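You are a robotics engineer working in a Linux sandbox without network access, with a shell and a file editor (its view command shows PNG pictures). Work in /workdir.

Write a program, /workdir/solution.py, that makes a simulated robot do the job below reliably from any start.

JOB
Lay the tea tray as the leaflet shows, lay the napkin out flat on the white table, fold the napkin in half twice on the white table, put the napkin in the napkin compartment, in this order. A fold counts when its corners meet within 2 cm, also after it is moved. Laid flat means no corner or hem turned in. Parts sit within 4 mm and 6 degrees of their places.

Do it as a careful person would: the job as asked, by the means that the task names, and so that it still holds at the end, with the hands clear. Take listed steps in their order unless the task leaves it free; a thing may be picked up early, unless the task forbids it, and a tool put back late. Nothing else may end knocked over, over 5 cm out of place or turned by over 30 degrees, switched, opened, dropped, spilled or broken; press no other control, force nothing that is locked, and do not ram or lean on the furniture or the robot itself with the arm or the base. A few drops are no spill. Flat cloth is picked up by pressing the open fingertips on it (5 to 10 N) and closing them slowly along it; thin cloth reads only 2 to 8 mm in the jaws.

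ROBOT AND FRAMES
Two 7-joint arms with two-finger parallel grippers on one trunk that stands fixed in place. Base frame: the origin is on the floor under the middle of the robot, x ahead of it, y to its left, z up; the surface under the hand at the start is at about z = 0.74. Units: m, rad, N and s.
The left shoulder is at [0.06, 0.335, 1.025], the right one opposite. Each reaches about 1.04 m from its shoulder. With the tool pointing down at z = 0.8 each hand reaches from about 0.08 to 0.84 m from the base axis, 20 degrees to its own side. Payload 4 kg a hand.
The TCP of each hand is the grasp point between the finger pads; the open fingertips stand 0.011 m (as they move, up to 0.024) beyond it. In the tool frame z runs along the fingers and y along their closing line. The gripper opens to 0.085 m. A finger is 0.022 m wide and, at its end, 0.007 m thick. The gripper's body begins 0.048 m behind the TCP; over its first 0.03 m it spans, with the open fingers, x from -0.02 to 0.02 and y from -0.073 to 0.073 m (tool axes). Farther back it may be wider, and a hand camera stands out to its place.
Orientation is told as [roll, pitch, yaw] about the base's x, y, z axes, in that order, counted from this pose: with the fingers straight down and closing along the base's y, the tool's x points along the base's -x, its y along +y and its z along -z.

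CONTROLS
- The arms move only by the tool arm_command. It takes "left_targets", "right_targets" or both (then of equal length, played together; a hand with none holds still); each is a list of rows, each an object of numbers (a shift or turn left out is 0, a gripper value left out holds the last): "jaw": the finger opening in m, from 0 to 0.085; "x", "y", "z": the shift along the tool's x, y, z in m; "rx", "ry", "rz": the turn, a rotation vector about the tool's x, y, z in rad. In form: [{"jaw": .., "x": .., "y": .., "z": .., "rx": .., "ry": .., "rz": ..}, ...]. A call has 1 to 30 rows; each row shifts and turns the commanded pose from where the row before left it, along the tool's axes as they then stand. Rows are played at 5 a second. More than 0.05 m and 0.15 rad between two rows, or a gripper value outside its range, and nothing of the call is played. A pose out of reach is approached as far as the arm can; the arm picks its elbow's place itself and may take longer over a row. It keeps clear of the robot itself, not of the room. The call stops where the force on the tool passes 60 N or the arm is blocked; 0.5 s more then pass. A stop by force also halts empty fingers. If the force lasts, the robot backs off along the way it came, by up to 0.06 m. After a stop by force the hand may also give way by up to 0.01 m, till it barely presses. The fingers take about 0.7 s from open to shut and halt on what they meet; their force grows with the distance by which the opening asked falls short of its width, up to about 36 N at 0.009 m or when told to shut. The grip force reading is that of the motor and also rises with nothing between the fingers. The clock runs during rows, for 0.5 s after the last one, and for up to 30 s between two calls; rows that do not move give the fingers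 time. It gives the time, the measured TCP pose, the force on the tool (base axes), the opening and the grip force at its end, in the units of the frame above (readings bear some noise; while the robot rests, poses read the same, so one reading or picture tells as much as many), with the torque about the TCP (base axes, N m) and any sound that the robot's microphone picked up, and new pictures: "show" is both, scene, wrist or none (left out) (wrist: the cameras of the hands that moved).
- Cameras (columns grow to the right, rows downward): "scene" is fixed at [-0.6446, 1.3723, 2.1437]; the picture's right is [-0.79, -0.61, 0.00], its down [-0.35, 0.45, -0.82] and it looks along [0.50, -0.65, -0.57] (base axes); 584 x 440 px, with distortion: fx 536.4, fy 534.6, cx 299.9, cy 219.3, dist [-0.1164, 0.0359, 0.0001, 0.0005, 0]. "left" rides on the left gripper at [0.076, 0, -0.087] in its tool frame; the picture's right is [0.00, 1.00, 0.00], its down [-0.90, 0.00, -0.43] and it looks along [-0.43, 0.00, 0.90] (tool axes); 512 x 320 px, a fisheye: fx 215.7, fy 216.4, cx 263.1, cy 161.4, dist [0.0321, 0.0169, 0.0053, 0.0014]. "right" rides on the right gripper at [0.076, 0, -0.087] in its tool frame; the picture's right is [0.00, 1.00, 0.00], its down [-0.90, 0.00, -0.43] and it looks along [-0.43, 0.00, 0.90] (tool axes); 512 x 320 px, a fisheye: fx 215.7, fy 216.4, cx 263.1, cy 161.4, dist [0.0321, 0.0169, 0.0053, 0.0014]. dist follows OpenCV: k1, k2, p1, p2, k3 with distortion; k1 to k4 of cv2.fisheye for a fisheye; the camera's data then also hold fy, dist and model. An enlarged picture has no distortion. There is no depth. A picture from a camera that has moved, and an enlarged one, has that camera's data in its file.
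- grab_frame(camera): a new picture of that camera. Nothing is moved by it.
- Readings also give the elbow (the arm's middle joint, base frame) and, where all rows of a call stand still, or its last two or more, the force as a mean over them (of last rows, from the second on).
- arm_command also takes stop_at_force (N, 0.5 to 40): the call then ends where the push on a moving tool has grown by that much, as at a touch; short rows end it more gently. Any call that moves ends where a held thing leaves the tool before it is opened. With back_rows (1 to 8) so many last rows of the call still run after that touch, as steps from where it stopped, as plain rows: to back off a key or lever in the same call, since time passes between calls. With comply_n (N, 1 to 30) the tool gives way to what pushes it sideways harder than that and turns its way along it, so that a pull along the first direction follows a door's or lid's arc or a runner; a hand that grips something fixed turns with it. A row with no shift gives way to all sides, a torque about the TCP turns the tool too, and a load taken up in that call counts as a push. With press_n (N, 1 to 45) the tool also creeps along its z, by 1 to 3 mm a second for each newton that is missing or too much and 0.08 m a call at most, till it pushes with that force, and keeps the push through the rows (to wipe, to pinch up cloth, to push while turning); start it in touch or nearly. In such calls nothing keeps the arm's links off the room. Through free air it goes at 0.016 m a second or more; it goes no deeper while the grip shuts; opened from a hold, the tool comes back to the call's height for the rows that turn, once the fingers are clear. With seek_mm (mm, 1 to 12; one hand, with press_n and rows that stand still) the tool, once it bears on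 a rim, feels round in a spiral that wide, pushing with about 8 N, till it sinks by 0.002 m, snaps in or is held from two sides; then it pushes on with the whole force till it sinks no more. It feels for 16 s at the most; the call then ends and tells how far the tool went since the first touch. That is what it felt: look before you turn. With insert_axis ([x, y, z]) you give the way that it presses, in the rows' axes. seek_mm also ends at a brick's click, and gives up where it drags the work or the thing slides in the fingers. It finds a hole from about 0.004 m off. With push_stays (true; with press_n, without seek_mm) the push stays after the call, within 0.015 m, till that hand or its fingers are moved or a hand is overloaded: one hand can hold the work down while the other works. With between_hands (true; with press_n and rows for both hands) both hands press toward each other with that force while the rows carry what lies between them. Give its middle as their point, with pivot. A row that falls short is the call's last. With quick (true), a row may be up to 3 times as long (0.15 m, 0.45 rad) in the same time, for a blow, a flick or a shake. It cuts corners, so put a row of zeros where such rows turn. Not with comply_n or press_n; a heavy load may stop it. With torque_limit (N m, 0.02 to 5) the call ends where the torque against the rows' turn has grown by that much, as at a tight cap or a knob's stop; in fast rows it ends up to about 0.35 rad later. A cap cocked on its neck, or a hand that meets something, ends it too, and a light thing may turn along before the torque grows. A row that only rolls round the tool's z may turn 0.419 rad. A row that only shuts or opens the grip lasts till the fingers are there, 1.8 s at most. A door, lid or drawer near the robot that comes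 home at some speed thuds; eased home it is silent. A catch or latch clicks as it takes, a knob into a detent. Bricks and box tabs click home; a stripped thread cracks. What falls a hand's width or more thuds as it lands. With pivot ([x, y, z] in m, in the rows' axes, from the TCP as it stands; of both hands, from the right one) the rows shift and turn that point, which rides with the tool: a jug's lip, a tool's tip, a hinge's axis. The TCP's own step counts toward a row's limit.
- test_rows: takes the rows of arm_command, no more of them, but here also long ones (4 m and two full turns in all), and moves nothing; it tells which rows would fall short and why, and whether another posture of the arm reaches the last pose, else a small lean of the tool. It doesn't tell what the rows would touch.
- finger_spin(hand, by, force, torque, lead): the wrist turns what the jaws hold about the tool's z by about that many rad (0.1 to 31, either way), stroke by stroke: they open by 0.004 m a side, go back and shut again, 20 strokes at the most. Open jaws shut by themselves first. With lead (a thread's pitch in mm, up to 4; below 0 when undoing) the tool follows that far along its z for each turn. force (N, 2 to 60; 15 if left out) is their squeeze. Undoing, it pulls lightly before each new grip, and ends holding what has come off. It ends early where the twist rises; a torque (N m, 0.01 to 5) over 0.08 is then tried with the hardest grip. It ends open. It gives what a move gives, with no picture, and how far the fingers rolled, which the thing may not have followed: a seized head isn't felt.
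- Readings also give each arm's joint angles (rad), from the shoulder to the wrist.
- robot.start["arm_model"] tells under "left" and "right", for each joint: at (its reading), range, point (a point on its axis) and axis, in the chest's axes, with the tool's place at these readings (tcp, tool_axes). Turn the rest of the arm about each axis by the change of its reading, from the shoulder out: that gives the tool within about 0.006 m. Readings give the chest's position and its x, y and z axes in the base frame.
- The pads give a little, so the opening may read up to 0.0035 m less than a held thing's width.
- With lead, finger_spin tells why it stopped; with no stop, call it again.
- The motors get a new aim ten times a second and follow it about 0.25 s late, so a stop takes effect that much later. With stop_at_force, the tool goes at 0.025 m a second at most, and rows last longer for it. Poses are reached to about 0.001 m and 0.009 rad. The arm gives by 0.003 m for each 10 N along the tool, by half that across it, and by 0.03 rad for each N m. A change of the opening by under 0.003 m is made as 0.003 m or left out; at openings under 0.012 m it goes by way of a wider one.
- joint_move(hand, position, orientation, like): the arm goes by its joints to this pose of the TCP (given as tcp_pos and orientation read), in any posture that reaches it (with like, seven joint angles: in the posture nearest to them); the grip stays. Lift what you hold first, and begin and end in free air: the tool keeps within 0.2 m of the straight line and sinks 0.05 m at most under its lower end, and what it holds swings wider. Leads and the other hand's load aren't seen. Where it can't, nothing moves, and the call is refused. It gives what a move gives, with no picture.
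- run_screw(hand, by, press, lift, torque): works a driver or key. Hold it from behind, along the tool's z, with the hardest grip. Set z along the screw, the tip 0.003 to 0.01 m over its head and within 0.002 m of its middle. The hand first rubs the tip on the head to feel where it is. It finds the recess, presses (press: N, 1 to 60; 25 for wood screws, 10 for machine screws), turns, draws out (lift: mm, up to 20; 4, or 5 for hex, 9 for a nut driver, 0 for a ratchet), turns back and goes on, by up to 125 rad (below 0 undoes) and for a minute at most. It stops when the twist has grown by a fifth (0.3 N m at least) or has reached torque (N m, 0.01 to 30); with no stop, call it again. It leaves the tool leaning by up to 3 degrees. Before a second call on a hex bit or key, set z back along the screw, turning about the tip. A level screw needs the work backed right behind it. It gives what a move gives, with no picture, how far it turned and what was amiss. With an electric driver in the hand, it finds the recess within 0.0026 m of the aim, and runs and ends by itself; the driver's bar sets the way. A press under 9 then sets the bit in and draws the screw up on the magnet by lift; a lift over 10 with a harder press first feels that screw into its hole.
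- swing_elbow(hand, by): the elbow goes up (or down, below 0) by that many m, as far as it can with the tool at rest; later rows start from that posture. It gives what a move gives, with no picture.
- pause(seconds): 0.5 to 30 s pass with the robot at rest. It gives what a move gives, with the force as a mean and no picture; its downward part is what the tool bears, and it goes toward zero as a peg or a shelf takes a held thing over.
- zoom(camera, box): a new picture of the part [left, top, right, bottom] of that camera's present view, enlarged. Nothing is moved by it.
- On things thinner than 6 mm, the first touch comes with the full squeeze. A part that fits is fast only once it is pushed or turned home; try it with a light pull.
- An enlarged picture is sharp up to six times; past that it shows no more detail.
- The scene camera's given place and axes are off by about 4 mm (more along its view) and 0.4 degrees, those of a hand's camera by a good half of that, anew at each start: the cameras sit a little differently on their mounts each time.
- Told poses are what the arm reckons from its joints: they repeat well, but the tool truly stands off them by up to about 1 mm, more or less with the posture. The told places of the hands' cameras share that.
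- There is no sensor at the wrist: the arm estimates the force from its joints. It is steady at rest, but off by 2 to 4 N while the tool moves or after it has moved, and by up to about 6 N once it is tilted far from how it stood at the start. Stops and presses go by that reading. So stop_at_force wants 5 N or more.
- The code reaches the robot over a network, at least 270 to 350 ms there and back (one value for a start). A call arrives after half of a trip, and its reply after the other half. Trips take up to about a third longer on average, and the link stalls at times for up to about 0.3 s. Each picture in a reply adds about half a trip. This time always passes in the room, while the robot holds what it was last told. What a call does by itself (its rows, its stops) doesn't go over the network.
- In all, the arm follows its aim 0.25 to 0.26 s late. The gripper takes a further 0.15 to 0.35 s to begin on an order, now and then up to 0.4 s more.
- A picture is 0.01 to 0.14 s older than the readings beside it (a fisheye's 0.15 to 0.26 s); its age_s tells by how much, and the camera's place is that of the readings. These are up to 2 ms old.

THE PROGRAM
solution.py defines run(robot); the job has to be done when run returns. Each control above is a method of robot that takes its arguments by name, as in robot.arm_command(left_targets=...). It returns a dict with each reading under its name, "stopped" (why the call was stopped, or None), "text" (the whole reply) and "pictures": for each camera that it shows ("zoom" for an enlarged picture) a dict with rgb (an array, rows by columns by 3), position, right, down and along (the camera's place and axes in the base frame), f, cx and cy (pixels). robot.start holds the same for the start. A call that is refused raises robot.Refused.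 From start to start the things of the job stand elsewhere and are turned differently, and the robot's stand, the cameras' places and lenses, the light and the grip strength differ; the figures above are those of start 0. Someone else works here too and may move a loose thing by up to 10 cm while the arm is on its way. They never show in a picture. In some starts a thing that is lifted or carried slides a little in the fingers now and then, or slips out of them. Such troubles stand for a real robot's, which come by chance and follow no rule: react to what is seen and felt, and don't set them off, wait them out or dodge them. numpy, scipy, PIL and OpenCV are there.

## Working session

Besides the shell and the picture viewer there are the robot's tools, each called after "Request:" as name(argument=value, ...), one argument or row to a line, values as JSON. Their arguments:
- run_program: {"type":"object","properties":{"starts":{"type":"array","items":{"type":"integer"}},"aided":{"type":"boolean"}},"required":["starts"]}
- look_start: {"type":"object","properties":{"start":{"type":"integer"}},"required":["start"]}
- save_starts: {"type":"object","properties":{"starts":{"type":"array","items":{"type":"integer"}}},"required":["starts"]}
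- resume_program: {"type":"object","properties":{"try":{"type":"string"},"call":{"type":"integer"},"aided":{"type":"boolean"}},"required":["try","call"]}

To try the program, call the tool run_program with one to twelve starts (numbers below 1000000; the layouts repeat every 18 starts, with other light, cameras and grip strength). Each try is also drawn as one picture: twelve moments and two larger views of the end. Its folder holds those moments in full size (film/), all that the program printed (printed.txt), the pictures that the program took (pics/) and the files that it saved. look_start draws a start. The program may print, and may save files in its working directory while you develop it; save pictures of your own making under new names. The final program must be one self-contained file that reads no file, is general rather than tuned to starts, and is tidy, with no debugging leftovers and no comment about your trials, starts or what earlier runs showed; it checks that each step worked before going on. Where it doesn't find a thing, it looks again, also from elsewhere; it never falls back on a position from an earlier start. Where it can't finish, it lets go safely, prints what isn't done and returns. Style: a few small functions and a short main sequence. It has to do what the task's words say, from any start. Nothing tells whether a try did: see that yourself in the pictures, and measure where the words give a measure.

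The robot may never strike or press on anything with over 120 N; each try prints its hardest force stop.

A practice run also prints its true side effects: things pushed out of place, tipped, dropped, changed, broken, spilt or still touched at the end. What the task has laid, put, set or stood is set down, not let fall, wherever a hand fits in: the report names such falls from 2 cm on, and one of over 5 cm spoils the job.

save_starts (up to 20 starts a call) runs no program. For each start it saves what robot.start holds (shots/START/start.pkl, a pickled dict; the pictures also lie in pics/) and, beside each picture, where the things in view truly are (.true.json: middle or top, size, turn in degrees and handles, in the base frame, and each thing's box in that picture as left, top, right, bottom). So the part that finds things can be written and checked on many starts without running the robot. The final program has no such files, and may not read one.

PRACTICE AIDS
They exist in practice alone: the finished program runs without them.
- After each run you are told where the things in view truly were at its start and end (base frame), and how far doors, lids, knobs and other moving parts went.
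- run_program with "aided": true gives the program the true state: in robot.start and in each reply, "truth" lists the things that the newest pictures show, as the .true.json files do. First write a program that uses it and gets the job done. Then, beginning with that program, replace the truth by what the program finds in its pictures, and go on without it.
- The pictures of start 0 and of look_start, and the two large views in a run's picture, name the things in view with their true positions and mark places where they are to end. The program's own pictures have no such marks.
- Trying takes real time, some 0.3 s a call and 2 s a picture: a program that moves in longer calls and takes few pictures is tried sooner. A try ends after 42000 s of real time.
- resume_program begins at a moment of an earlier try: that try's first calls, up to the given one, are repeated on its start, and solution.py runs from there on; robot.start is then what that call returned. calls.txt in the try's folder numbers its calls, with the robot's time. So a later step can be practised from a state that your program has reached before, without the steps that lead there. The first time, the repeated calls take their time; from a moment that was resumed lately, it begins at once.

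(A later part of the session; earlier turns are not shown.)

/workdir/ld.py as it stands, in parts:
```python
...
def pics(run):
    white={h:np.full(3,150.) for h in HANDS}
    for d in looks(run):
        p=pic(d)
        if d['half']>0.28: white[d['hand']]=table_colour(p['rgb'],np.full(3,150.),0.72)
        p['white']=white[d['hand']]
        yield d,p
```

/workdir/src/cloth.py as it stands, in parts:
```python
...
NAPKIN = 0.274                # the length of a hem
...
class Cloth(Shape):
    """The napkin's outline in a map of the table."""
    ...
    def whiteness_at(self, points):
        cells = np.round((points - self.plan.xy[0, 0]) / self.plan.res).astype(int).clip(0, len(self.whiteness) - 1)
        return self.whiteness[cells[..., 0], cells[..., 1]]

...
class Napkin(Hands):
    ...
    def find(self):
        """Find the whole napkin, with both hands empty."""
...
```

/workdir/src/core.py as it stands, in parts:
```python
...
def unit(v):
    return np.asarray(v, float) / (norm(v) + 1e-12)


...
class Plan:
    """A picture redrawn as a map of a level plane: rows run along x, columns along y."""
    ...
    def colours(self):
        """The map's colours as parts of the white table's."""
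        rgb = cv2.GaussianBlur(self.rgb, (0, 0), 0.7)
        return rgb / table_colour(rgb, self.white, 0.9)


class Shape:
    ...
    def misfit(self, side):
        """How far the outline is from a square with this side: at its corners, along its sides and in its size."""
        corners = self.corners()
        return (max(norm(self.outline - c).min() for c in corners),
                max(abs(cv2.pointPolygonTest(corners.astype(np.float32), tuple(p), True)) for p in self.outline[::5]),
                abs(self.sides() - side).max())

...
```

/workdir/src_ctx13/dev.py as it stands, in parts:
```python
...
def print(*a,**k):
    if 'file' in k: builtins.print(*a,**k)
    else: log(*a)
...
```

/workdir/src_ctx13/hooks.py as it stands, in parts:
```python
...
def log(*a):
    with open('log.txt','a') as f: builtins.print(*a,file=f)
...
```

```bash
cd /workdir && grep -H 'tr strip' runs/07?_start*/log.txt runs/06?_start*/log.txt | sed 's/runs\///; s/\/log.txt: *tr strip//; s/jaws [0-9.]* [0-9.]*//; s/, /,/g; s/ D .*//' | awk '{printf "%s %s %s | ", $1,$3,$5} NR%3==0{print ""}'
```

```text
071_start128 [-5,-4,12] [2,-3,2] | 071_start129 [3,16,13] [12,7,15] | 071_start130 [2,9,18] [3,5,0] | 
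071_start133 [0,10,0] [0,1,7] | 071_start137 [2,-8,1] [-3,-7,9] | 071_start137 [-4,-5,9] [-1,-1,1] | 
071_start139 [0,1,5] [2,1,1] | 071_start140 [-5,-8,18] [-5,-12,1] | 071_start141 [-1,4,0] [-3,-1,2] | 
071_start143 [0,10,7] [4,-2,13] | 078_start162 [5,10,18] [2,4,0] | 078_start162 [3,7,2] [7,10,0] | 
078_start163 [-2,6,8] [3,6,3] | 078_start164 [3,-3,11] [-5,-3,1] | 078_start165 [3,-6,2] [-6,-9,1] | 
078_start166 [3,-6,17] [0,-15,8] | 078_start168 [-1,3,10] [3,0,8] | 078_start169 [-2,-7,14] [-1,-4,7] | 
078_start169 [1,-2,19] [0,-4,12] | 078_start170 [-3,-1,10] [-1,7,4] | 078_start173 [1,-3,7] [-3,-8,7] | 
```

```bash
cd /workdir && cat > tmp/sh.py <<'EOF'
import sys,glob,re
for run in sys.argv[1:]:
  for d in sorted(glob.glob(f'runs/{run}_start*')):
    L=[re.sub(r' +',' ',l.strip()).replace(', ',',') for l in open(d+'/log.txt')]
    cur=None
    for l in L:
        if l.startswith('ORDER'):
            if cur: print(*cur)
            cur=[d[5:].replace('_start',' '),l[11:]]; n=0; m=0
        if cur is None: continue
        if l.startswith('tr fold1'):
            n+=1
            if n<=2: cur.append('f%d '%n+''.join(re.findall(r'[BC]-[AD] (\S+)',l)))
        if l.startswith('tr strip'): cur.append('strip '+''.join(re.findall(r'[BC]-[AD] (\S+)',l)))
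        if l.startswith('tr fold2'):
            m+=1
            if m==1: cur.append('bit '+re.findall(r'[BC]-[AD] (\S+)',l)[0])
        if l.startswith('CHECK'): cur.append(l[l.find('SPREAD'):][:9])
    if cur: print(*cur)
EOF
python3 tmp/sh.py 078 071 069 | sort -k3.2,3.2 -s | cut -c1-200
```

```text
078 162 [0,3,2,1] z [1,12,1,4] f1 [-228,11,11][-232,6,-3] f2 [-12,13,5][-10,7,-1] strip [5,10,18][2,4,0] bit [-2,5,-4] SPREAD 7 
078 162 [2,1,0,3] z [1,1,1,12] f1 [-234,10,0][-226,16,-11] f2 [-19,12,-2][-12,19,-4] strip [3,7,2][7,10,0] bit [0,4,-3] SPREAD 10
078 163 [0,3,2,1] z [2,1,7,1] f1 [-236,3,-1][-234,6,5] f2 [-8,6,-1][-5,8,1] strip [-2,6,8][3,6,3] bit [-5,3,-2] SPREAD 5 
078 164 [1,0,3,2] z [2,2,1,1] f1 [-229,-5,0][-231,-6,0] f2 [-5,-4,3][-5,-7,-6] strip [3,-3,11][-5,-3,1] bit [8,-5,6] SPREAD 25
078 165 [3,0,1,2] z [1,1,1,1] f1 [-236,-8,0][-233,-8,0] f2 [0,-7,3][-5,-11,-4] strip [3,-6,2][-6,-9,1] bit [1,-5,6] SPREAD 12
078 166 [3,2,1,0] z [1,9,7,1] f1 [-231,1,8][-228,-3,6] f2 [-16,-6,6][-17,-15,3] strip [3,-6,17][0,-15,8] bit [12,-6,8] SPREAD 19
078 168 [2,3,0,1] z [2,1,9,1] f1 [-235,2,-1][-231,-4,8] f2 [-4,6,-1][-22,4,1] strip [-1,3,10][3,0,8] bit [0,1,-1] SPREAD 10
078 169 [3,2,1,0] z [1,5,2,8] f1 [-234,5,3][-222,15,-9] f2 [-20,-7,1][-13,1,-6] strip [-2,-7,14][-1,-4,7] bit [2,-7,10] SPREAD 16
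078 169 [3,2,1,0] z [1,8,6,5] f1 [-234,3,8][-233,2,1] f2 [-13,-2,5][-14,-3,-2] strip [1,-2,19][0,-4,12] bit [5,-4,5] SPREAD 17
078 170 [3,2,1,0] z [4,1,3,3] f1 [-231,1,-3][-228,6,1] f2 [-9,0,-2][-6,6,-5] strip [-3,-1,10][-1,7,4] bit [1,-2,4] SPREAD 15
078 173 [3,2,1,0] z [1,3,7,4] f1 [-232,0,2][-232,-5,3] f2 [-2,-5,0][-10,-10,-1] strip [1,-3,7][-3,-8,7] bit [3,-5,5] SPREAD 13
078 175 [0,3,2,1] z [1,2,3,10]
078 175 [2,3,0,1] z [1,8,6,1] f1 [-230,-2,7][-228,-9,5] f2 [-14,4,5][-7,-6,-2] strip [5,1,11][1,-5,7] bit [2,-1,2] SPREAD 15
071 128 [1,0,3,2] z [10,1,1,4] f1 [-228,-2,-9][-230,-1,0] f2 [-11,-3,2][-5,-7,0] strip [-5,-4,12][2,-3,2] bit [-14,-5,31] SPREAD 33
071 129 [0,3,2,1] z [2,1,15,3] f1 [-225,13,-1][-224,9,12] f2 [3,16,3][-13,13,7] strip [3,16,13][12,7,15] bit [-5,10,-10] SPREAD 16
071 130 [0,3,2,1] z [2,7,1,2] f1 [-235,10,4][-230,6,-1] f2 [-16,18,11][-9,8,0] strip [2,9,18][3,5,0] bit [-13,0,26] SPREAD 23
071 133 [2,1,0,3] z [1,1,6,1] f1 [-233,5,0][-230,0,5] f2 [3,10,0][-8,0,-4] strip [0,10,0][0,1,7] bit [-6,6,-5] SPREAD 11
071 137 [3,2,1,0] z [1,1,8,4] f1 [-231,10,0][-229,9,5] f2 [-6,-11,0][-22,-7,-1] strip [2,-8,1][-3,-7,9] bit [3,-6,7] SPREAD 19
071 137 [1,0,3,2] z [4,3,1,1] f1 [-237,-8,-1][-229,2,0] f2 [-16,-5,-1][1,-2,-4] strip [-4,-5,9][-1,-1,1] bit [-15,-11,17] SPREAD 21
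071 139 [0,3,2,1] z [1,1,1,1] f1 [-234,-1,0][-224,3,0] f2 [-3,-2,0][-3,1,-1] strip [0,1,5][2,1,1] bit [-2,-1,3] SPREAD 5 
071 140 [1,0,3,2] z [4,9,1,1] f1 [-237,-15,5][-234,-12,0] f2 [-14,-8,-1][-6,-16,-1] strip [-5,-8,18][-5,-12,1] bit [-3,-6,8] SPREAD 12
071 141 [0,1,2,3] z [1,1,4,1] f1 [-234,4,0][-197,-2,2] f2 [1,5,-1][-9,7,6] strip [-1,4,0][-3,-1,2] bit [-7,2,0] SPREAD 10
071 143 [0,1,2,3] z [4,1,11,2] f1 [-231,5,-3][-233,-5,9] f2 [-2,12,-1][-15,2,3] strip [0,10,7][4,-2,13] bit [2,2,-3] SPREAD 15
069 108 [2,3,0,1] z [2,4,5,1] bit [3,5,-6] SPREAD 7  SPREAD 8 
069 108 [0,1,2,3] z [2,1,3,1] bit [18,-1,-4] SPREAD 22 SPREAD 18
069 109 [3,2,1,0] z [1,1,11,1] bit [0,-2,3] SPREAD 6  SPREAD 7 
069 113 [1,2,3,0] z [7,4,1,2] bit [1,-2,3] SPREAD 8  SPREAD 11
069 114 [2,1,0,3] z [1,1,1,1] bit [4,10,-12] SPREAD 11 SPREAD 10
069 114 [2,1,0,3] z [1,2,1,4] bit [0,3,-3] SPREAD 13 SPREAD 8 
069 114 [0,3,2,1] z [1,1,1,1] bit [2,1,-2] SPREAD 15 ]
069 117 [2,1,0,3] z [1,10,1,1] bit [4,2,-1] SPREAD 9  SPREAD 7 
069 117 [3,2,1,0] z [1,4,12,1] bit [-1,-5,6] SPREAD 13 ]
069 118 [2,1,0,3] z [1,1,6,1] bit [-1,11,-11] SPREAD 21 SPREAD 26
069 119 [1,0,3,2] z [1,2,1,1] bit [5,9,-12] SPREAD 29
069 120 [1,0,3,2] z [9,2,1,3] bit [1,-7,9] SPREAD 18 SPREAD 17
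069 120 [0,1,2,3] z [1,1,1,3] bit [-4,-1,4] SPREAD 27 ]
069 122 [3,2,1,0] z [1,2,4,2] bit [-1,-6,6] SPREAD 68 SPREAD 56
069 123 [0,3,2,1] z [1,1,3,1] bit [-5,7,-7] SPREAD 20 SPREAD 26
069 124 [1,2,3,0] z [1,3,4,1] bit [0,-2,3] SPREAD 11 SPREAD 25
069 124 [0,1,2,3] z [1,10,5,7] bit [0,2,-2] SPREAD 8  SPREAD 14
```

```bash
cd /workdir && cat ld.py; ls runs/078_start162 runs/078_start162/pics | head -30; head -c 1500 runs/078_start162/looks.jsonl; echo; cat tmp/gp.py
```

```text
import json,glob,cv2,numpy as np
exec(open('/workdir/src/core.py').read()+open('/workdir/src/tray.py').read()+open('/workdir/src/cloth.py').read())
def looks(run):
    L=[json.loads(l) for l in open(f'{run}/looks.jsonl')]
    Z=sorted(glob.glob(f'{run}/pics/*zoom.png'),key=lambda f:int(f.split('/')[-1].split('_')[0]))
    for d in L: d['file']=Z[d['k']-L[0]['k']+len(Z)-len(L)]; d['run']=run
    return L
def pic(d):
    p={k:(np.array(v) if isinstance(v,list) else v) for k,v in d['cam'].items()}; p['rgb']=cv2.imread(d['file'])[...,::-1].copy(); return p
def pics(run):
    white={h:np.full(3,150.) for h in HANDS}
    for d in looks(run):
        p=pic(d)
        if d['half']>0.28: white[d['hand']]=table_colour(p['rgb'],np.full(3,150.),0.72)
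        p['white']=white[d['hand']]
        yield d,p
runs/078_start162:
calls.txt
film
film.png
log.txt
looks.jsonl
pics
printed.txt
solution.py
v00.png
v01.png
v02.png
v03.png
v04.png
v05.png
v06.png
v07.png
v08.png
v09.png
v10.png
v11.png
v12.png
v13.png
v14.png
v15.png
v16.png
v17.png
v18.png
v19.png
v20.png
{"k": 0, "view": 0, "stage": "", "hand": "right", "centre": [0.52, -0.16, 0.756], "half": 0.33, "order": [], "napkin": {"name": "napkin", "centre": [0.447, 0.116, 0.761], "corners": [[0.367, 0.141, 0.741], [0.416, 0.037, 0.763], [0.509, 0.051, 0.753], [0.466, 0.205, 0.743]], "top_z": 0.804, "own_corners": [[0.492, 0.134, 0.741], [0.442, 0.212, 0.745], [0.367, 0.141, 0.741], [0.504, 0.073, 0.741]], "lies_open": 0.21}, "cam": {"position": [0.5199, -0.1607, 1.2003], "right": [-0.0046, -1.0, 0.0003], "down": [-0.9618, 0.0044, 0.2738], "along": [-0.2738, 0.001, -0.9618], "f": 275.5, "cx": 257.2, "cy": 341.0, "age_s": 0.217, "white": [116.0, 111.0, 102.0]}}
{"k": 1, "view": 0, "stage": "", "hand": "right", "centre": [0.45396671830559626, -0.13245562017472373, 0.756], "half": 0.22, "order": [], "napkin": {"name": "napkin", "centre": [0.447, 0.116, 0.761], "corners": [[0.367, 0.141, 0.741], [0.416, 0.037, 0.763], [0.509, 0.051, 0.753], [0.466, 0.205, 0.743]], "top_z": 0.804, "own_corners": [[0.492, 0.134, 0.741], [0.442, 0.212, 0.745], [0.367, 0.141, 0.741], [0.504, 0.073, 0.741]], "lies_open": 0.21}, "cam": {"position": [0.4534, -0.1317, 1.0806], "right": [-1.0, 0.0029, 0.0006], "down": [0.0029, 0.9627, 0.2704], "along": [0.0002, 0.2704, -0.9627], "f": 303.1, "cx": 257.3, "cy": 354.5, "age_s": 0.228, "white": [116.0, 111.0, 102.0]}}
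{"k": 2, "view": 0, "stage": "", "hand": "right", "centre": [0.45396671830559626, -0.13245562017472373, 0.756], "half": 0.22, "order": [], "napkin": {"n
import sys,glob,re,cv2,numpy as np
run=sys.argv[1]; kind=sys.argv[2]; skip=int(sys.argv[3]) if len(sys.argv)>3 else 0
tiles=[]
for d in sorted(glob.glob(f'runs/{run}_start*')):
    pics=sorted(glob.glob(d+'/pics/*_left.png'),key=lambda p:int(p.split('/')[-1].split('_')[0]))[1:]
    trs=[l for l in open(d+'/log.txt') if l.startswith('   tr ')]
    prev=''
    for k,l in enumerate(trs):
        tag=l.split()[1]
        if tag==kind and prev!=kind and k+skip<len(pics):
            im=cv2.imread(pics[k+skip])[60:260,140:390]; im=cv2.resize(im,None,fx=1.3,fy=1.3,interpolation=cv2.INTER_CUBIC)
            l=trs[k+skip]; s=re.search(r' S (\d+)',l)
            cv2.putText(im,d.split('start')[1]+' #%d S %s j %s'%(k,s.group(1) if s else '-',l.split()[3]),(3,14),0,0.5,(0,0,255),1)
            tiles.append(im)
        prev=tag
while len(tiles)%5: tiles.append(0*tiles[0])
cv2.imwrite('tmp/a.png',np.vstack([np.hstack(tiles[i:i+5]) for i in range(0,len(tiles),5)]))
```

```bash
cd /workdir && cat > tmp/par.py <<'EOF'
import sys
from ld import *
tiles=[]
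for run in sys.argv[1:]:
  for r in sorted(glob.glob(f'runs/{run}_start*')):
    n=0
    for d,p in pics(r):
        if not d['napkin'] or d['napkin']['lies_open']<0.9 or d['half']<0.19 or d['hand']!='left': continue
        if d['half']==0.2 and n%3!=1: n+=1; continue
        n+=d['half']==0.2
        try: c=Cloth(Plan(p,d['centre'][:2],d['half']*1.1,d['centre'][2]))
        except Setback: continue
        if c.share<0.9 or max(c.misfit(NAPKIN))>0.016: continue
        t=np.array(d['napkin']['own_corners'])[:,:2]
        out=[]
        for k in range(4):
            a,b=t[k],t[(k+1)%4]; m=(a+b)/2; o=unit(m-t.mean(0)); al=unit(b-a)
            rim=c.outline[(abs((c.outline-m)@al)<0.05)&((c.outline-c.centre)@o>0)]
            out.append([np.median(c.whiteness_at(rim-ins*o)) for ins in (0.003,)][0])
        print(r[5:],d['half'],np.round(out,2).tolist(),'diff %.2f %.2f'%(out[0]-out[2],out[1]-out[3]))
        if d['half']==0.2 and len(tiles)<6:
            im=np.ascontiguousarray(np.clip(c.plan.colours()[...,::-1]*200,0,255).astype(np.uint8))
            for k,q in enumerate(t): cv2.putText(im,str(k),tuple(int(v) for v in ((q-c.plan.xy[0,0])/0.001)[::-1]),0,0.6,(255,0,0),2)
            tiles.append(im)
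cv2.imwrite('tmp/a.png',np.vstack([np.hstack(tiles[:3]),np.hstack(tiles[3:6])]))
EOF
PYTHONPATH=.:$PYTHONPATH python3 tmp/par.py 078 071 069 > tmp/par.txt; wc -l tmp/par.txt; awk '{print $2,$(NF-1),$NF}' tmp/par.txt | sort | awk '{printf "%s|", $0} NR%10==0{print ""}'
```

```text
157 tmp/par.txt
0.2 0.21 -0.22|0.2 0.22 -0.25|0.2 0.23 -0.28|0.2 0.24 -0.21|0.2 0.24 -0.24|0.2 0.25 -0.25|0.2 0.25 -0.27|0.2 0.25 -0.28|0.2 0.25 -0.28|0.2 0.26 -0.15|
0.2 0.26 -0.27|0.2 0.26 -0.27|0.2 0.26 -0.28|0.2 0.26 -0.28|0.2 0.26 -0.28|0.2 0.26 -0.29|0.2 0.26 -0.29|0.2 0.27 -0.21|0.2 0.27 -0.21|0.2 0.27 -0.25|
0.2 0.27 -0.26|0.2 0.27 -0.27|0.2 0.27 -0.27|0.2 0.27 -0.30|0.2 0.28 -0.24|0.2 0.28 -0.25|0.2 0.28 -0.26|0.2 0.28 -0.28|0.2 0.28 -0.30|0.2 0.29 -0.20|
0.2 0.29 -0.25|0.2 0.29 -0.26|0.2 0.29 -0.26|0.2 0.29 -0.27|0.2 0.29 -0.28|0.2 0.29 -0.28|0.2 0.29 -0.29|0.2 0.29 -0.29|0.2 0.29 -0.29|0.2 0.32 -0.28|
0.3 0.10 -0.19|0.3 0.13 -0.17|0.3 0.13 -0.21|0.3 0.14 -0.13|0.3 0.14 -0.16|0.3 0.15 -0.14|0.3 0.15 -0.17|0.3 0.16 -0.21|0.3 0.17 -0.18|0.3 0.17 -0.19|
0.3 0.17 -0.19|0.3 0.17 -0.19|0.3 0.17 -0.21|0.3 0.17 -0.22|0.3 0.17 -0.22|0.3 0.17 -0.23|0.3 0.18 -0.06|0.3 0.18 -0.13|0.3 0.18 -0.17|0.3 0.18 -0.19|
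0.3 0.18 -0.19|0.3 0.18 -0.19|0.3 0.18 -0.19|0.3 0.18 -0.20|0.3 0.19 -0.12|0.3 0.19 -0.19|0.3 0.19 -0.20|0.3 0.19 -0.21|0.3 0.19 -0.22|0.3 0.19 -0.22|
0.3 0.19 -0.24|0.3 0.19 -0.24|0.3 0.20 -0.12|0.3 0.20 -0.13|0.3 0.20 -0.14|0.3 0.20 -0.15|0.3 0.20 -0.17|0.3 0.20 -0.18|0.3 0.20 -0.18|0.3 0.20 -0.18|
0.3 0.20 -0.18|0.3 0.20 -0.20|0.3 0.20 -0.20|0.3 0.20 -0.21|0.3 0.20 -0.22|0.3 0.20 -0.22|0.3 0.20 -0.23|0.3 0.20 -0.23|0.3 0.20 -0.23|0.3 0.20 -0.25|
0.3 0.21 -0.12|0.3 0.21 -0.14|0.3 0.21 -0.14|0.3 0.21 -0.15|0.3 0.21 -0.15|0.3 0.21 -0.15|0.3 0.21 -0.15|0.3 0.21 -0.18|0.3 0.21 -0.20|0.3 0.21 -0.21|
0.3 0.21 -0.21|0.3 0.21 -0.22|0.3 0.21 -0.22|0.3 0.21 -0.23|0.3 0.21 -0.23|0.3 0.21 -0.25|0.3 0.21 -0.26|0.3 0.22 -0.17|0.3 0.22 -0.19|0.3 0.22 -0.20|
0.3 0.22 -0.20|0.3 0.22 -0.20|0.3 0.22 -0.21|0.3 0.22 -0.21|0.3 0.22 -0.22|0.3 0.22 -0.22|0.3 0.22 -0.23|0.3 0.22 -0.23|0.3 0.22 -0.23|0.3 0.22 -0.23|
0.3 0.22 -0.24|0.3 0.22 -0.24|0.3 0.22 -0.25|0.3 0.22 -0.25|0.3 0.22 -0.25|0.3 0.22 -0.25|0.3 0.22 -0.27|0.3 0.22 -0.27|0.3 0.23 -0.18|0.3 0.23 -0.19|
0.3 0.23 -0.20|0.3 0.23 -0.20|0.3 0.23 -0.21|0.3 0.23 -0.22|0.3 0.23 -0.22|0.3 0.23 -0.22|0.3 0.23 -0.23|0.3 0.23 -0.23|0.3 0.23 -0.24|0.3 0.24 -0.14|
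0.3 0.24 -0.15|0.3 0.24 -0.15|0.3 0.24 -0.16|0.3 0.24 -0.16|0.3 0.24 -0.16|0.3 0.24 -0.21|0.3 0.24 -0.21|0.3 0.24 -0.21|0.3 0.24 -0.22|0.3 0.24 -0.22|
0.3 0.24 -0.23|0.3 0.24 -0.23|0.3 0.25 -0.18|0.3 0.25 -0.18|0.3 0.25 -0.20|0.3 0.25 -0.25|0.3 0.25 -0.27|
```

View /workdir/tmp/a.png

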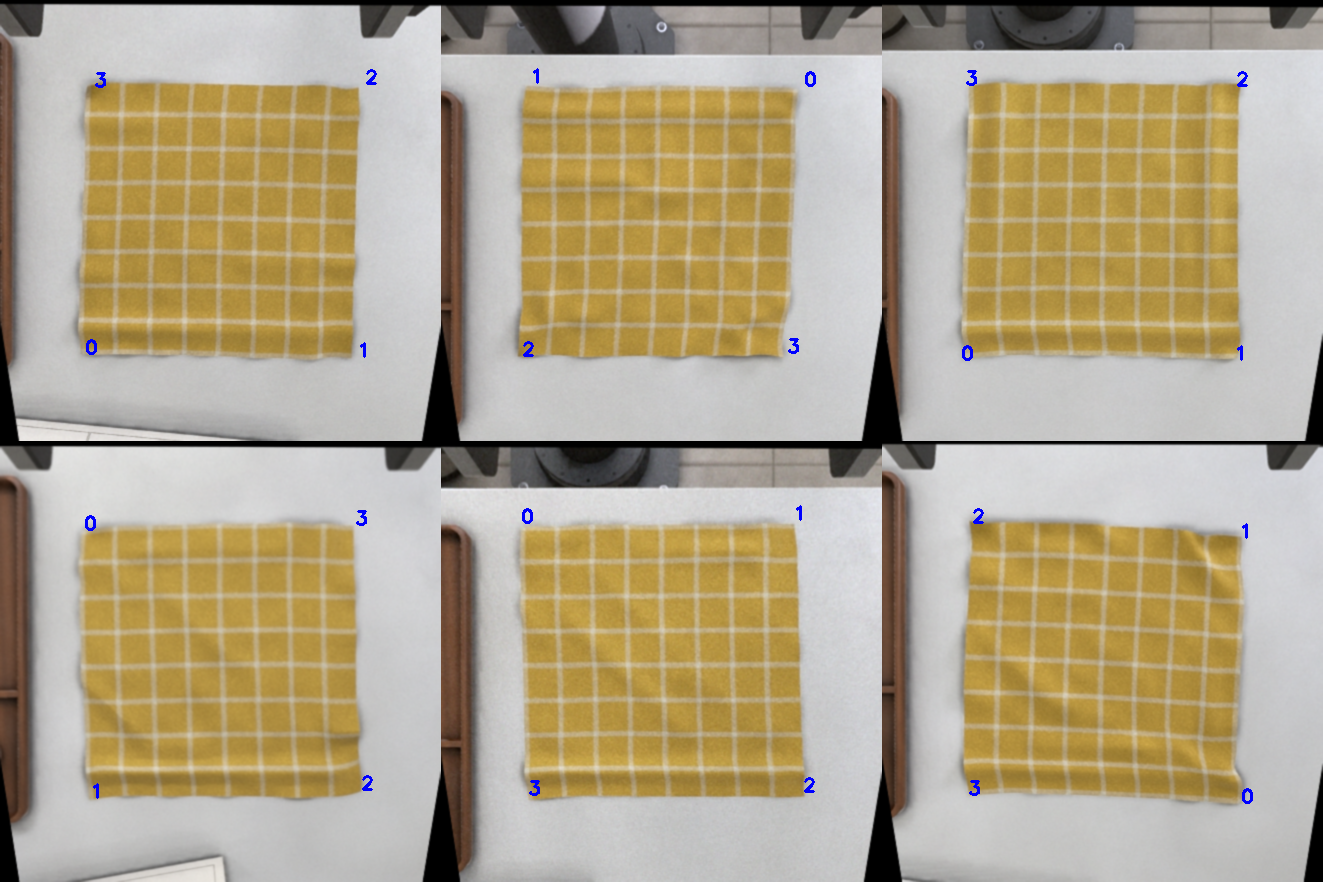

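```bash
cd /workdir && python3 sm.py 078 s | cut -c1-1300
```

```text
== 162 v0:.22 U p1.5 p2.0 p1.5 v5:.79 L[1,0] p2.0/2.4 g8,2,2,3 v6:.94 B g9,2,1,1 v7:.95 L[-1,-0] p2.0/2.0 g8,4,3,1 v8:.99 L[-1,0] p2.0/2.4 g9,3,3,2 v9:.99 B g8,4,3,2 <FLAT 1676> FOLD_ONCE FOLD_TWICE STOW <DONE 2438> {PRINT The tray is laid and the folded napkin lies in its com} <FIRST END 2451> v20:.25 U p2.0 p2.0 p0.0 p2.0 v27:.84 L[1,-0] p1.5/2.0 g3,-4,6,2 <FLAT 3197> FOLD_ONCE FOLD_TWICE STOW <DONE 4078>
== 163 {the teacup cover is not where it was} v0:.24 U p2.0 p0.3 p1.7 p3.5 p1.7 p2.9 p0.3 p2.3 v12:.39 U p6.1 p4.3 p6.1 p7.2 p0.0 p2.9 p1.7 v23:.78 L[1,-0.1] p2.0/2.0 g2,6,-2,-3 v24:.90 L[-1,-0.1] p2.0/2.0 g3,6,0,-0 v25:.97 L[0.1,1] p2.3/2.0 g1,4,1,-0 <FLAT 3037> FOLD_ONCE FOLD_TWICE STOW <DONE 3892> {PRINT The tray is laid and the folded napkin lies in its com} <FIRST END 3906>
== 164 v0:.23 U p3.6 p2.0 p0.3 p2.0 p1.7 p0.0 p0.0 p0.0 {the right hand could not take a corner} v13:.36 U p2.0 p2.0 p4.3 p0.0 p1.7 g19,1,19,3 v21:.89 B v21:.89 B g4,-3,19,3 v22:.94 B g4,-4,21,3 v23:.96 L[-0.1,1] p2.0/2.0 g3,0,12,22 v24:.94 L[-0,1] p2.0/2.0 g21,1,1,8 v25:1.00 B g8,2,1,8 v26:1.00 B g7,2,1,8 v27:.99 L[0,1] p2.0/2.0 g8,2,4,2 <FLAT 3464> FOLD_ONCE FOLD_TWICE STOW <DONE 4292> {PRINT The tray is laid and the folded napkin lies in its com} <FIRST END 4304>
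== 165 v0:.22 U p2.4 p2.8 p0.0 p2.8 p0.4 p2.4 v8:.40 U p2.0 p3.2 p1.5 v13:.69 L[-0.1,-1] p2.4/2.0 g-2,2,4,15 v14:.93 B g-2,2,4,15 v15:.92 L[-1,0] p6.9/2.4 g0,1,4,6 v16:.91 L[-0,1] p2.0/2.0 g4,2,9,4 v17:.98 B g3,2,7,4 v18:.99 L[0,1] p2.4/2.0 g4,1,-1,2 <FLAT 2556> FOLD_ONCE FOLD_TWICE STOW <DONE 3373> {PRINT The tray is laid and the folded napkin lies in its com} <FIRST END 3387>
== 166 {the sugar pot lid has been moved} v0:.25 U p2.0 p1.5 p2.5 p2.0 p0.8 p2.0 g4,-6,11,2 v10:.92 B g4,-6,11,1 v11:.93 L[0.1,1] p2.5/2.0 g2,6,-3,4 <FLAT 1609> FOLD_ONCE FOLD_TWICE STOW <DONE 2373> {PRINT The tray is laid and the folded napkin lies in its com} <FIRST END 2386> v22:.26 U p2.0 p1.3 p2.7 p1.3 {the right hand has no proper hold of the napkin} v29:.30 U p2.0 p2.5 p3.5 p2.7 p7.3 p1.5 v38:.53 L[0.2,1] p2.7/2.0 <TIME UP>
== 167 {the coaster has been moved} v0:.20 U p8.0 p3.2 p1.9 p1.9 p3.2 {the held thing left the tool; the commanded pose is now the } p0.8 p2.9 p2.9 {the left hand could not take a corner} v12:.25 U p3.5 p9.6 p2.9 p1.9 p2.9 p0.0 p2.4 v23:.45 U p7.7 p9.6 p1.6 p2.9 p1.6 g2,2,10,3 v32:.93 B {the napkin is out of a hand's reach} g2,2,10,3 v33:.93 L[0.1,1] p2.9/2.4 g4,-2,12,7 v34:.93 L[0.1,1] p1.9/1.9 <TIME UP>
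== 168 v0:.20 U p2.5 p2.0 p0.0 p2.0 p2.8 p0.0 p2.8 p2.0 v11:.78 L[1,-0.2] p2.0/2.0 g0,-3,6,5 v12:.95 L[-0.1,1] p2.0/2.0 g4,1,-1,3 <FLAT 1917> FOLD_ONCE FOLD_TWICE STOW <DONE 2782> {PRINT The tray is laid and the folded napkin lies in its com} <FIRST END 2797> v23:.26 U p2.0 p2.0 p1.1 p2.5 v30:.48 U p2.8 p2.0 p0.0 p2.5 <TIME UP>
== 169 {the sugar pot lid is not where it was} v0:.25 U p2.3 p2.1 p1.6 v5:.85 L[0.2,1] p2.1/2.3 g0,7,4,4 <FLAT 1144> FOLD_ONCE FOLD_TWICE STOW {the held thing left the tool; the commanded pose is now the } <DONE 1975> {PRINT The tray is laid and the folded napkin lies in its com} <FIRST END 1987> v16:.24 U p2.1 p0.0 p1.6 p2.8 p1.6 v24:.85 L[-0.1,1] p2.1/2.3 g-0,4,5,1 v25:.98 L[0.1,1] p2.1/2.1 g2,2,3,1 <FLAT 3039> FOLD_ONCE FOLD_TWICE STOW {the held thing left the tool; the commanded pose is now the } <DONE 3955>
== 170 v0:.19 U p2.4 p2.8 p0.8 p1.5 p0.0 p1.5 p2.4 v11:.46 U p2.4 p1.5 p1.5 v16:.84 L[1,-0.1] p2.0/2.0 g0,-1,3,1 <FLAT 1990> FOLD_ONCE FOLD_TWICE STOW <DONE 2751> {PRINT The tray is laid and the folded napkin lies in its com} <FIRST END 2766> v27:.24 U p2.4 p2.0 p2.4 p2.0 p2.0 v37:.86 L[-0,1] p2.0/2.0 g1,2,11,1 v38:.92 B <TIME UP>
== 173 v0:.24 U p2.0 p2.5 p1.7 v5:.44 U p2.0 p3.1 p2.8 p1.7 v11:.61 L[-0.2,-1] p1.7/2.5 g3,26,2,3 v12:.93 B g3,21,2,1 v13:.94 B g4,6,3,2 v14:.94 L[-1,-0] p2.0/2.0 g1,2,3,2 <FLAT 2092> FOLD_ONCE FOLD_TWICE STOW <DONE 2967> {PRINT The tray is laid and the folded napkin lies in its com} <FIRST END 2978> v25:.25 U p1.1 p2.0 p1.7 p2.0 p2.5 v35:.48 L[-0.1,-1] p2.5/10.9 <TIME UP>
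== 175 v0:.23 U p3.5 p1.6 p1.6 p7.6 p1.9 v9:.82 L[0,-1] p1.9/1.9 g5,6,11,-0 v10:.98 B g3,6,5,-2 <FLAT 1598> FOLD_ONCE {the held thing left the tool; the commanded pose is now the } {the right hand has no proper hold of the napkin} v16:.51 L[0.8,-0.6] p1.9/0.8 {the right hand has no proper hold of the napkin} v17:.42 U p1.6 p4.1 p2.4 p0.0 p1.6 p2.7 p1.9 v28:.84 L[1,-0.1] p1.6/1.9 g4,-2,8,3 v29:.95 L[0.1,1] p1.9/1.9 g4,5,1,7 <FLAT 3281> FOLD_ONCE FOLD_TWICE STOW {the held thing left the tool; the commanded pose is now the } <DONE 4075> {PRINT The tray is laid and the folded napkin lies in its com} <FIRST END 4087>
== 176 {the coaster is not where it was} v0:.26 U p1.9 p1.9 p1.1 p3.0 p1.1 p2.2 v8:.42 U p3.3 p7.0 p3.0 p1.9 p3.3 p3.3 p1.5 v19:.81 L[1,-0.3] p1.9/1.9 g18,-0,17,2 v20:.96 B v20:.96 B g14,-0,5,1 v21:.97 B g14,-1,5,2 v22:.97 L[-1,-0] p1.9/1.9 g14,5,4,1 v23:.96 L[-1,0] p9.2/1.9 g14,-2,6,2 v24:.91 B g13,-2,8,2 v25:.91 L[-1,-0] p9.6/1.9 g13,3,2,2 v26:.97 L[-1,0] p10.0/1.9 g13,3,2,2 v27:.98 B g15,3,2,2 v28:.98 L[-1,0] p2.2/1.9 g14,4,2,2 v29:.98 L[-0.1,-1] p1.9/1.9 <TIME UP>
```

```bash
cd /workdir && grep -E 'VIEW (2[0-9]) |gaps|DO ' runs/078_start176/log.txt | tail -32 | cut -c1-190; python3 - <<'EOF'
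import cv2,numpy as np
ims=[cv2.imread(f'/workdir/runs/078_start176/v{k}.png') for k in (20,22,23,24,26,27,28,29)]
ims=[cv2.copyMakeBorder(i[:360,:360],0,360-min(360,i.shape[0]),0,360-min(360,i.shape[1]),0) for i in ims]
cv2.imwrite('/workdir/tmp/a.png',np.vstack([np.hstack(ims[:4]),np.hstack(ims[4:])]))
EOF
```

```text
DO lay_by real 2197 [1.0, -0.3]
VIEW 20 t 721.6 area 0.96 sides [272, 267, 262, 271] misfit [15, 11]  open 0.95 hems [248, 265, 258, 253] z [3, 5, 2, 12] top 12
  gaps c1 gap 17.7 z 5 in 14 | c0 gap -0.0 z 3 in -2 | c3 gap 16.8 z 12 in 27 | c2 gap 1.5 z 2 in -1
DO unbend real 2345
DO unbend real 2414
VIEW 21 t 788.4 area 0.97 sides [274, 268, 264, 271] misfit [14, 9]  open 0.95 hems [264, 267, 261, 261] z [3, 2, 2, 7] top 8
  gaps c1 gap 14.1 z 2 in 12 | c0 gap -0.1 z 3 in -3 | c3 gap 4.9 z 7 in 6 | c2 gap 1.4 z 2 in -0
DO unbend real 2486
VIEW 22 t 838.6 area 0.97 sides [273, 269, 264, 270] misfit [14, 9]  open 0.95 hems [264, 262, 258, 261] z [3, 1, 2, 7] top 8
  gaps c1 gap 14.1 z 1 in 18 | c0 gap -0.7 z 3 in -3 | c3 gap 5.2 z 7 in 6 | c2 gap 1.9 z 2 in 0
DO lay_by real 2580 [-1.0, -0.0]
VIEW 23 t 908.9 area 0.96 sides [275, 278, 275, 246] misfit [13, 10]  open 0.95 hems [269, 262, 259, 249] z [3, 1, 2, 7] top 14
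  gaps c1 gap 13.8 z 1 in 17 | c0 gap 5.3 z 3 in 2 | c3 gap 4.5 z 7 in 4 | c2 gap 1.1 z 2 in -1
DO lay_by real 2842 [-1.0, 0.0]
VIEW 24 t 966.3 area 0.91 sides [259, 275, 241, 270] misfit [11, 10]  open 0.90 hems [272, 231, 259, 261] z [1, 1, 2, 5] top 19
  gaps c1 gap 13.8 z 1 in 17 | c0 gap -2.0 z 1 in -5 | c3 gap 6.1 z 5 in 3 | c2 gap 1.5 z 2 in 0
DO unbend real 3035
VIEW 25 t 1004.1 area 0.91 sides [259, 270, 240, 274] misfit [13, 9]  open 0.89 hems [272, 227, 256, 261] z [1, 1, 2, 5] top 19
  gaps c1 gap 13.4 z 1 in 20 | c0 gap -1.8 z 1 in -4 | c3 gap 7.6 z 5 in 3 | c2 gap 1.6 z 2 in -1
DO lay_by real 3118 [-1.0, -0.0]
VIEW 26 t 1062.3 area 0.97 sides [274, 273, 276, 258] misfit [11, 8]  open 0.97 hems [275, 256, 263, 257] z [1, 1, 2, 5] top 16
  gaps c1 gap 13.2 z 1 in 17 | c0 gap 2.6 z 1 in -1 | c3 gap 2.0 z 5 in 3 | c2 gap 2.0 z 2 in 0
DO lay_by real 3320 [-1.0, 0.0]
VIEW 27 t 1127.6 area 0.98 sides [273, 275, 277, 257] misfit [11, 7]  open 0.96 hems [276, 258, 262, 257] z [1, 1, 2, 4] top 15
  gaps c1 gap 12.9 z 1 in 17 | c0 gap 3.3 z 1 in 1 | c3 gap 2.1 z 4 in 3 | c2 gap 2.0 z 2 in 0
DO unbend real 3514
VIEW 28 t 1178.4 area 0.98 sides [273, 273, 277, 261] misfit [15, 10]  open 0.97 hems [273, 256, 259, 260] z [1, 1, 2, 5] top 14
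  gaps c1 gap 15.1 z 1 in 20 | c0 gap 3.2 z 1 in 0 | c3 gap 1.9 z 5 in 4 | c2 gap 2.2 z 2 in 1
DO lay_by real 3612 [-1.0, 0.0]
VIEW 29 t 1237.7 area 0.98 sides [275, 273, 271, 266] misfit [13, 10]  open 0.97 hems [270, 259, 260, 265] z [1, 1, 2, 4] top 11
  gaps c1 gap 14.2 z 1 in 19 | c0 gap 3.5 z 1 in 0 | c3 gap 2.3 z 4 in 3 | c2 gap 1.8 z 2 in -0
DO lay_by real 3817 [-0.1, -1.0]
```

View /workdir/tmp/a.png

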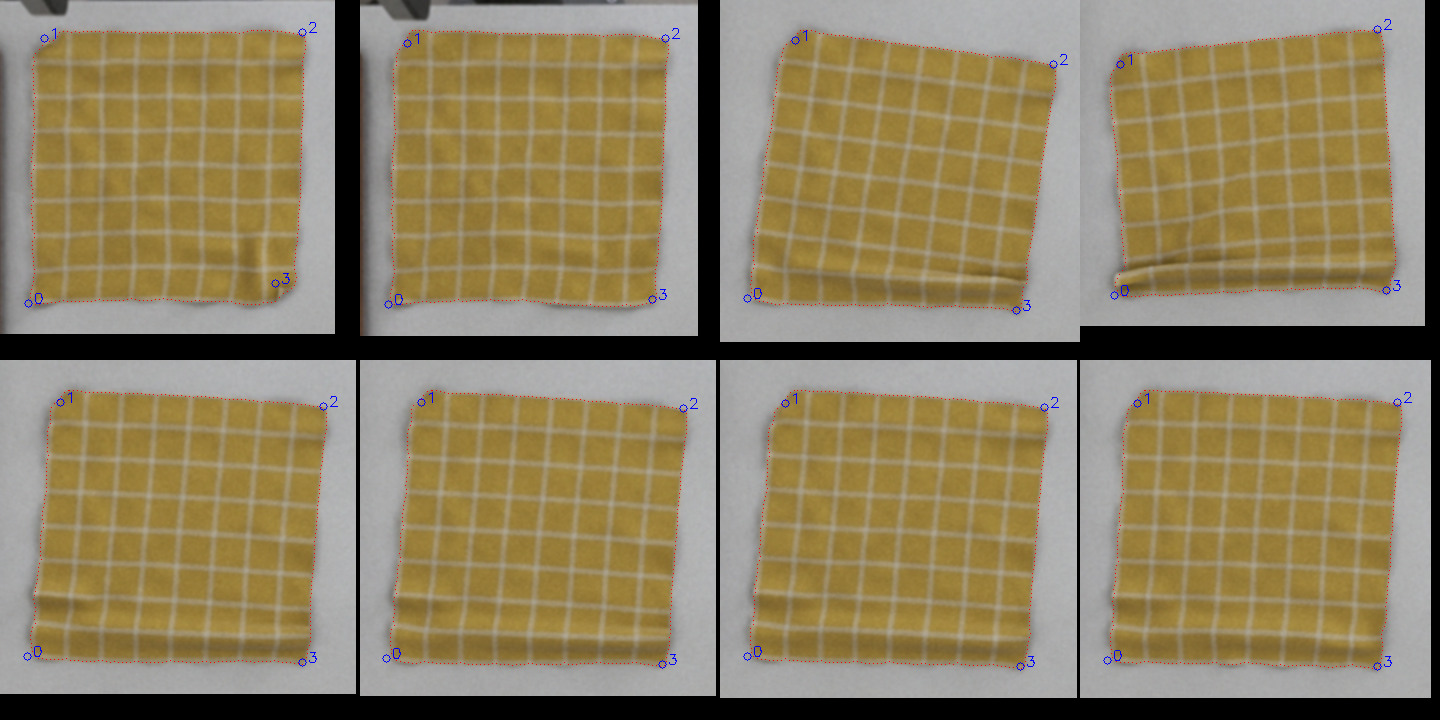

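```bash
cd /workdir && cat > tmp/tr.py <<'EOF'
import sys,glob,re,collections,numpy as np
T=collections.defaultdict(list); NEW=collections.defaultdict(list)
POS=[np.array(v) for v in ((-1,-1),(1,-1),(1,1),(-1,1))]
for d in sorted(glob.glob('runs/0[67]*_start*')):
    try: L=open(d+'/log.txt').read().split('\n')
    except: continue
    prev=None; acts=[]
    for l in L:
        l=l.strip()
        if l.startswith('gaps'):
            g={int(c):(float(a),int(z),k) for k,(c,a,z) in enumerate(re.findall(r'c(\d) gap (\S+) z (\S+)',l))}
            if prev and len(g)==4 and len(prev)==4 and acts and (len(acts)==1 or all(a=='B' for a in acts)):
                a=acts[0]
                for c,(gap,z,k) in prev.items():
                    if a=='B': kind='unbend'
                    elif a in('U','F'): continue
                    else:
                        w=np.array(a); comb='comb' if w@[-1,1]>0 else 'plain'
                        kind=comb+(' trail' if POS[k]@w>0 else ' held')
                    if gap>7.8: T[kind,'under' if z<=2 else 'top'].append((round(gap),round(g[c][0])))
                    elif a!='B': NEW[kind].append(g[c][0]>7.8)
            prev=g; acts=[]
        elif l.startswith('DO'):
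            k=l.split()[1]
            acts.append('B' if k=='unbend' else 'U' if k=='untangle' else eval(l[l.find('['):]) if k=='lay_by' and '[' in l else 'F')
for k,v in sorted(T.items()): print(k,'%d/%d'%(sum(b<=7.8 for a,b in v),len(v)),' '.join('%d>%d'%x for x in sorted(v))[:420])
for k,v in NEW.items(): print('new',k,sum(v),len(v))
EOF
python3 tmp/tr.py
```

```text
Traceback (most recent call last):
  File "/workdir/tmp/tr.py", line 24, in <module>
    k=l.split()[1]
      ~~~~~~~~~^^^
IndexError: list index out of range
```

```bash
cd /workdir && sed -i "s/elif l.startswith('DO'):/elif l.startswith('DO '):/" tmp/tr.py && python3 tmp/tr.py
```

```text
('comb held', 'top') 4/6 9>3 10>2 11>6 16>10 17>21 21>1
('comb held', 'under') 0/1 18>17
('comb trail', 'top') 5/12 8>9 8>10 9>6 9>8 10>7 10>7 11>4 15>4 18>19 19>18 21>22 22>21
('comb trail', 'under') 7/20 8>8 9>9 10>0 10>11 11>4 11>5 12>8 12>8 13>5 13>9 13>13 13>13 14>4 14>10 14>14 14>14 15>6 15>14 16>13 20>4
('plain trail', 'top') 1/2 13>6 13>19
('plain trail', 'under') 0/4 10>17 12>13 15>15 31>16
('unbend', 'top') 17/48 8>8 8>9 8>9 8>10 9>1 9>5 9>8 9>8 9>8 9>9 9>15 10>7 10>7 10>10 10>10 10>10 10>10 10>13 11>5 11>7 11>11 11>11 11>11 11>19 13>6 13>16 15>6 16>6 16>13 17>4 17>5 18>14 19>4 19>4 19>4 19>9 19>11 19>13 19>19 19>21 20>7 21>6 21>8 21>11 21>14 24>3 26>21 27>21
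('unbend', 'under') 3/33 8>6 8>7 8>20 9>7 9>9 9>9 9>10 9>12 9>13 10>11 10>13 11>9 11>13 11>14 12>11 13>10 13>13 13>13 13>15 14>12 14>13 14>14 14>14 14>16 14>23 15>14 15>15 15>18 20>11 20>20 23>31 26>11 26>13
new comb held 6 111
new comb trail 1 86
new plain held 1 14
new plain trail 1 8
```

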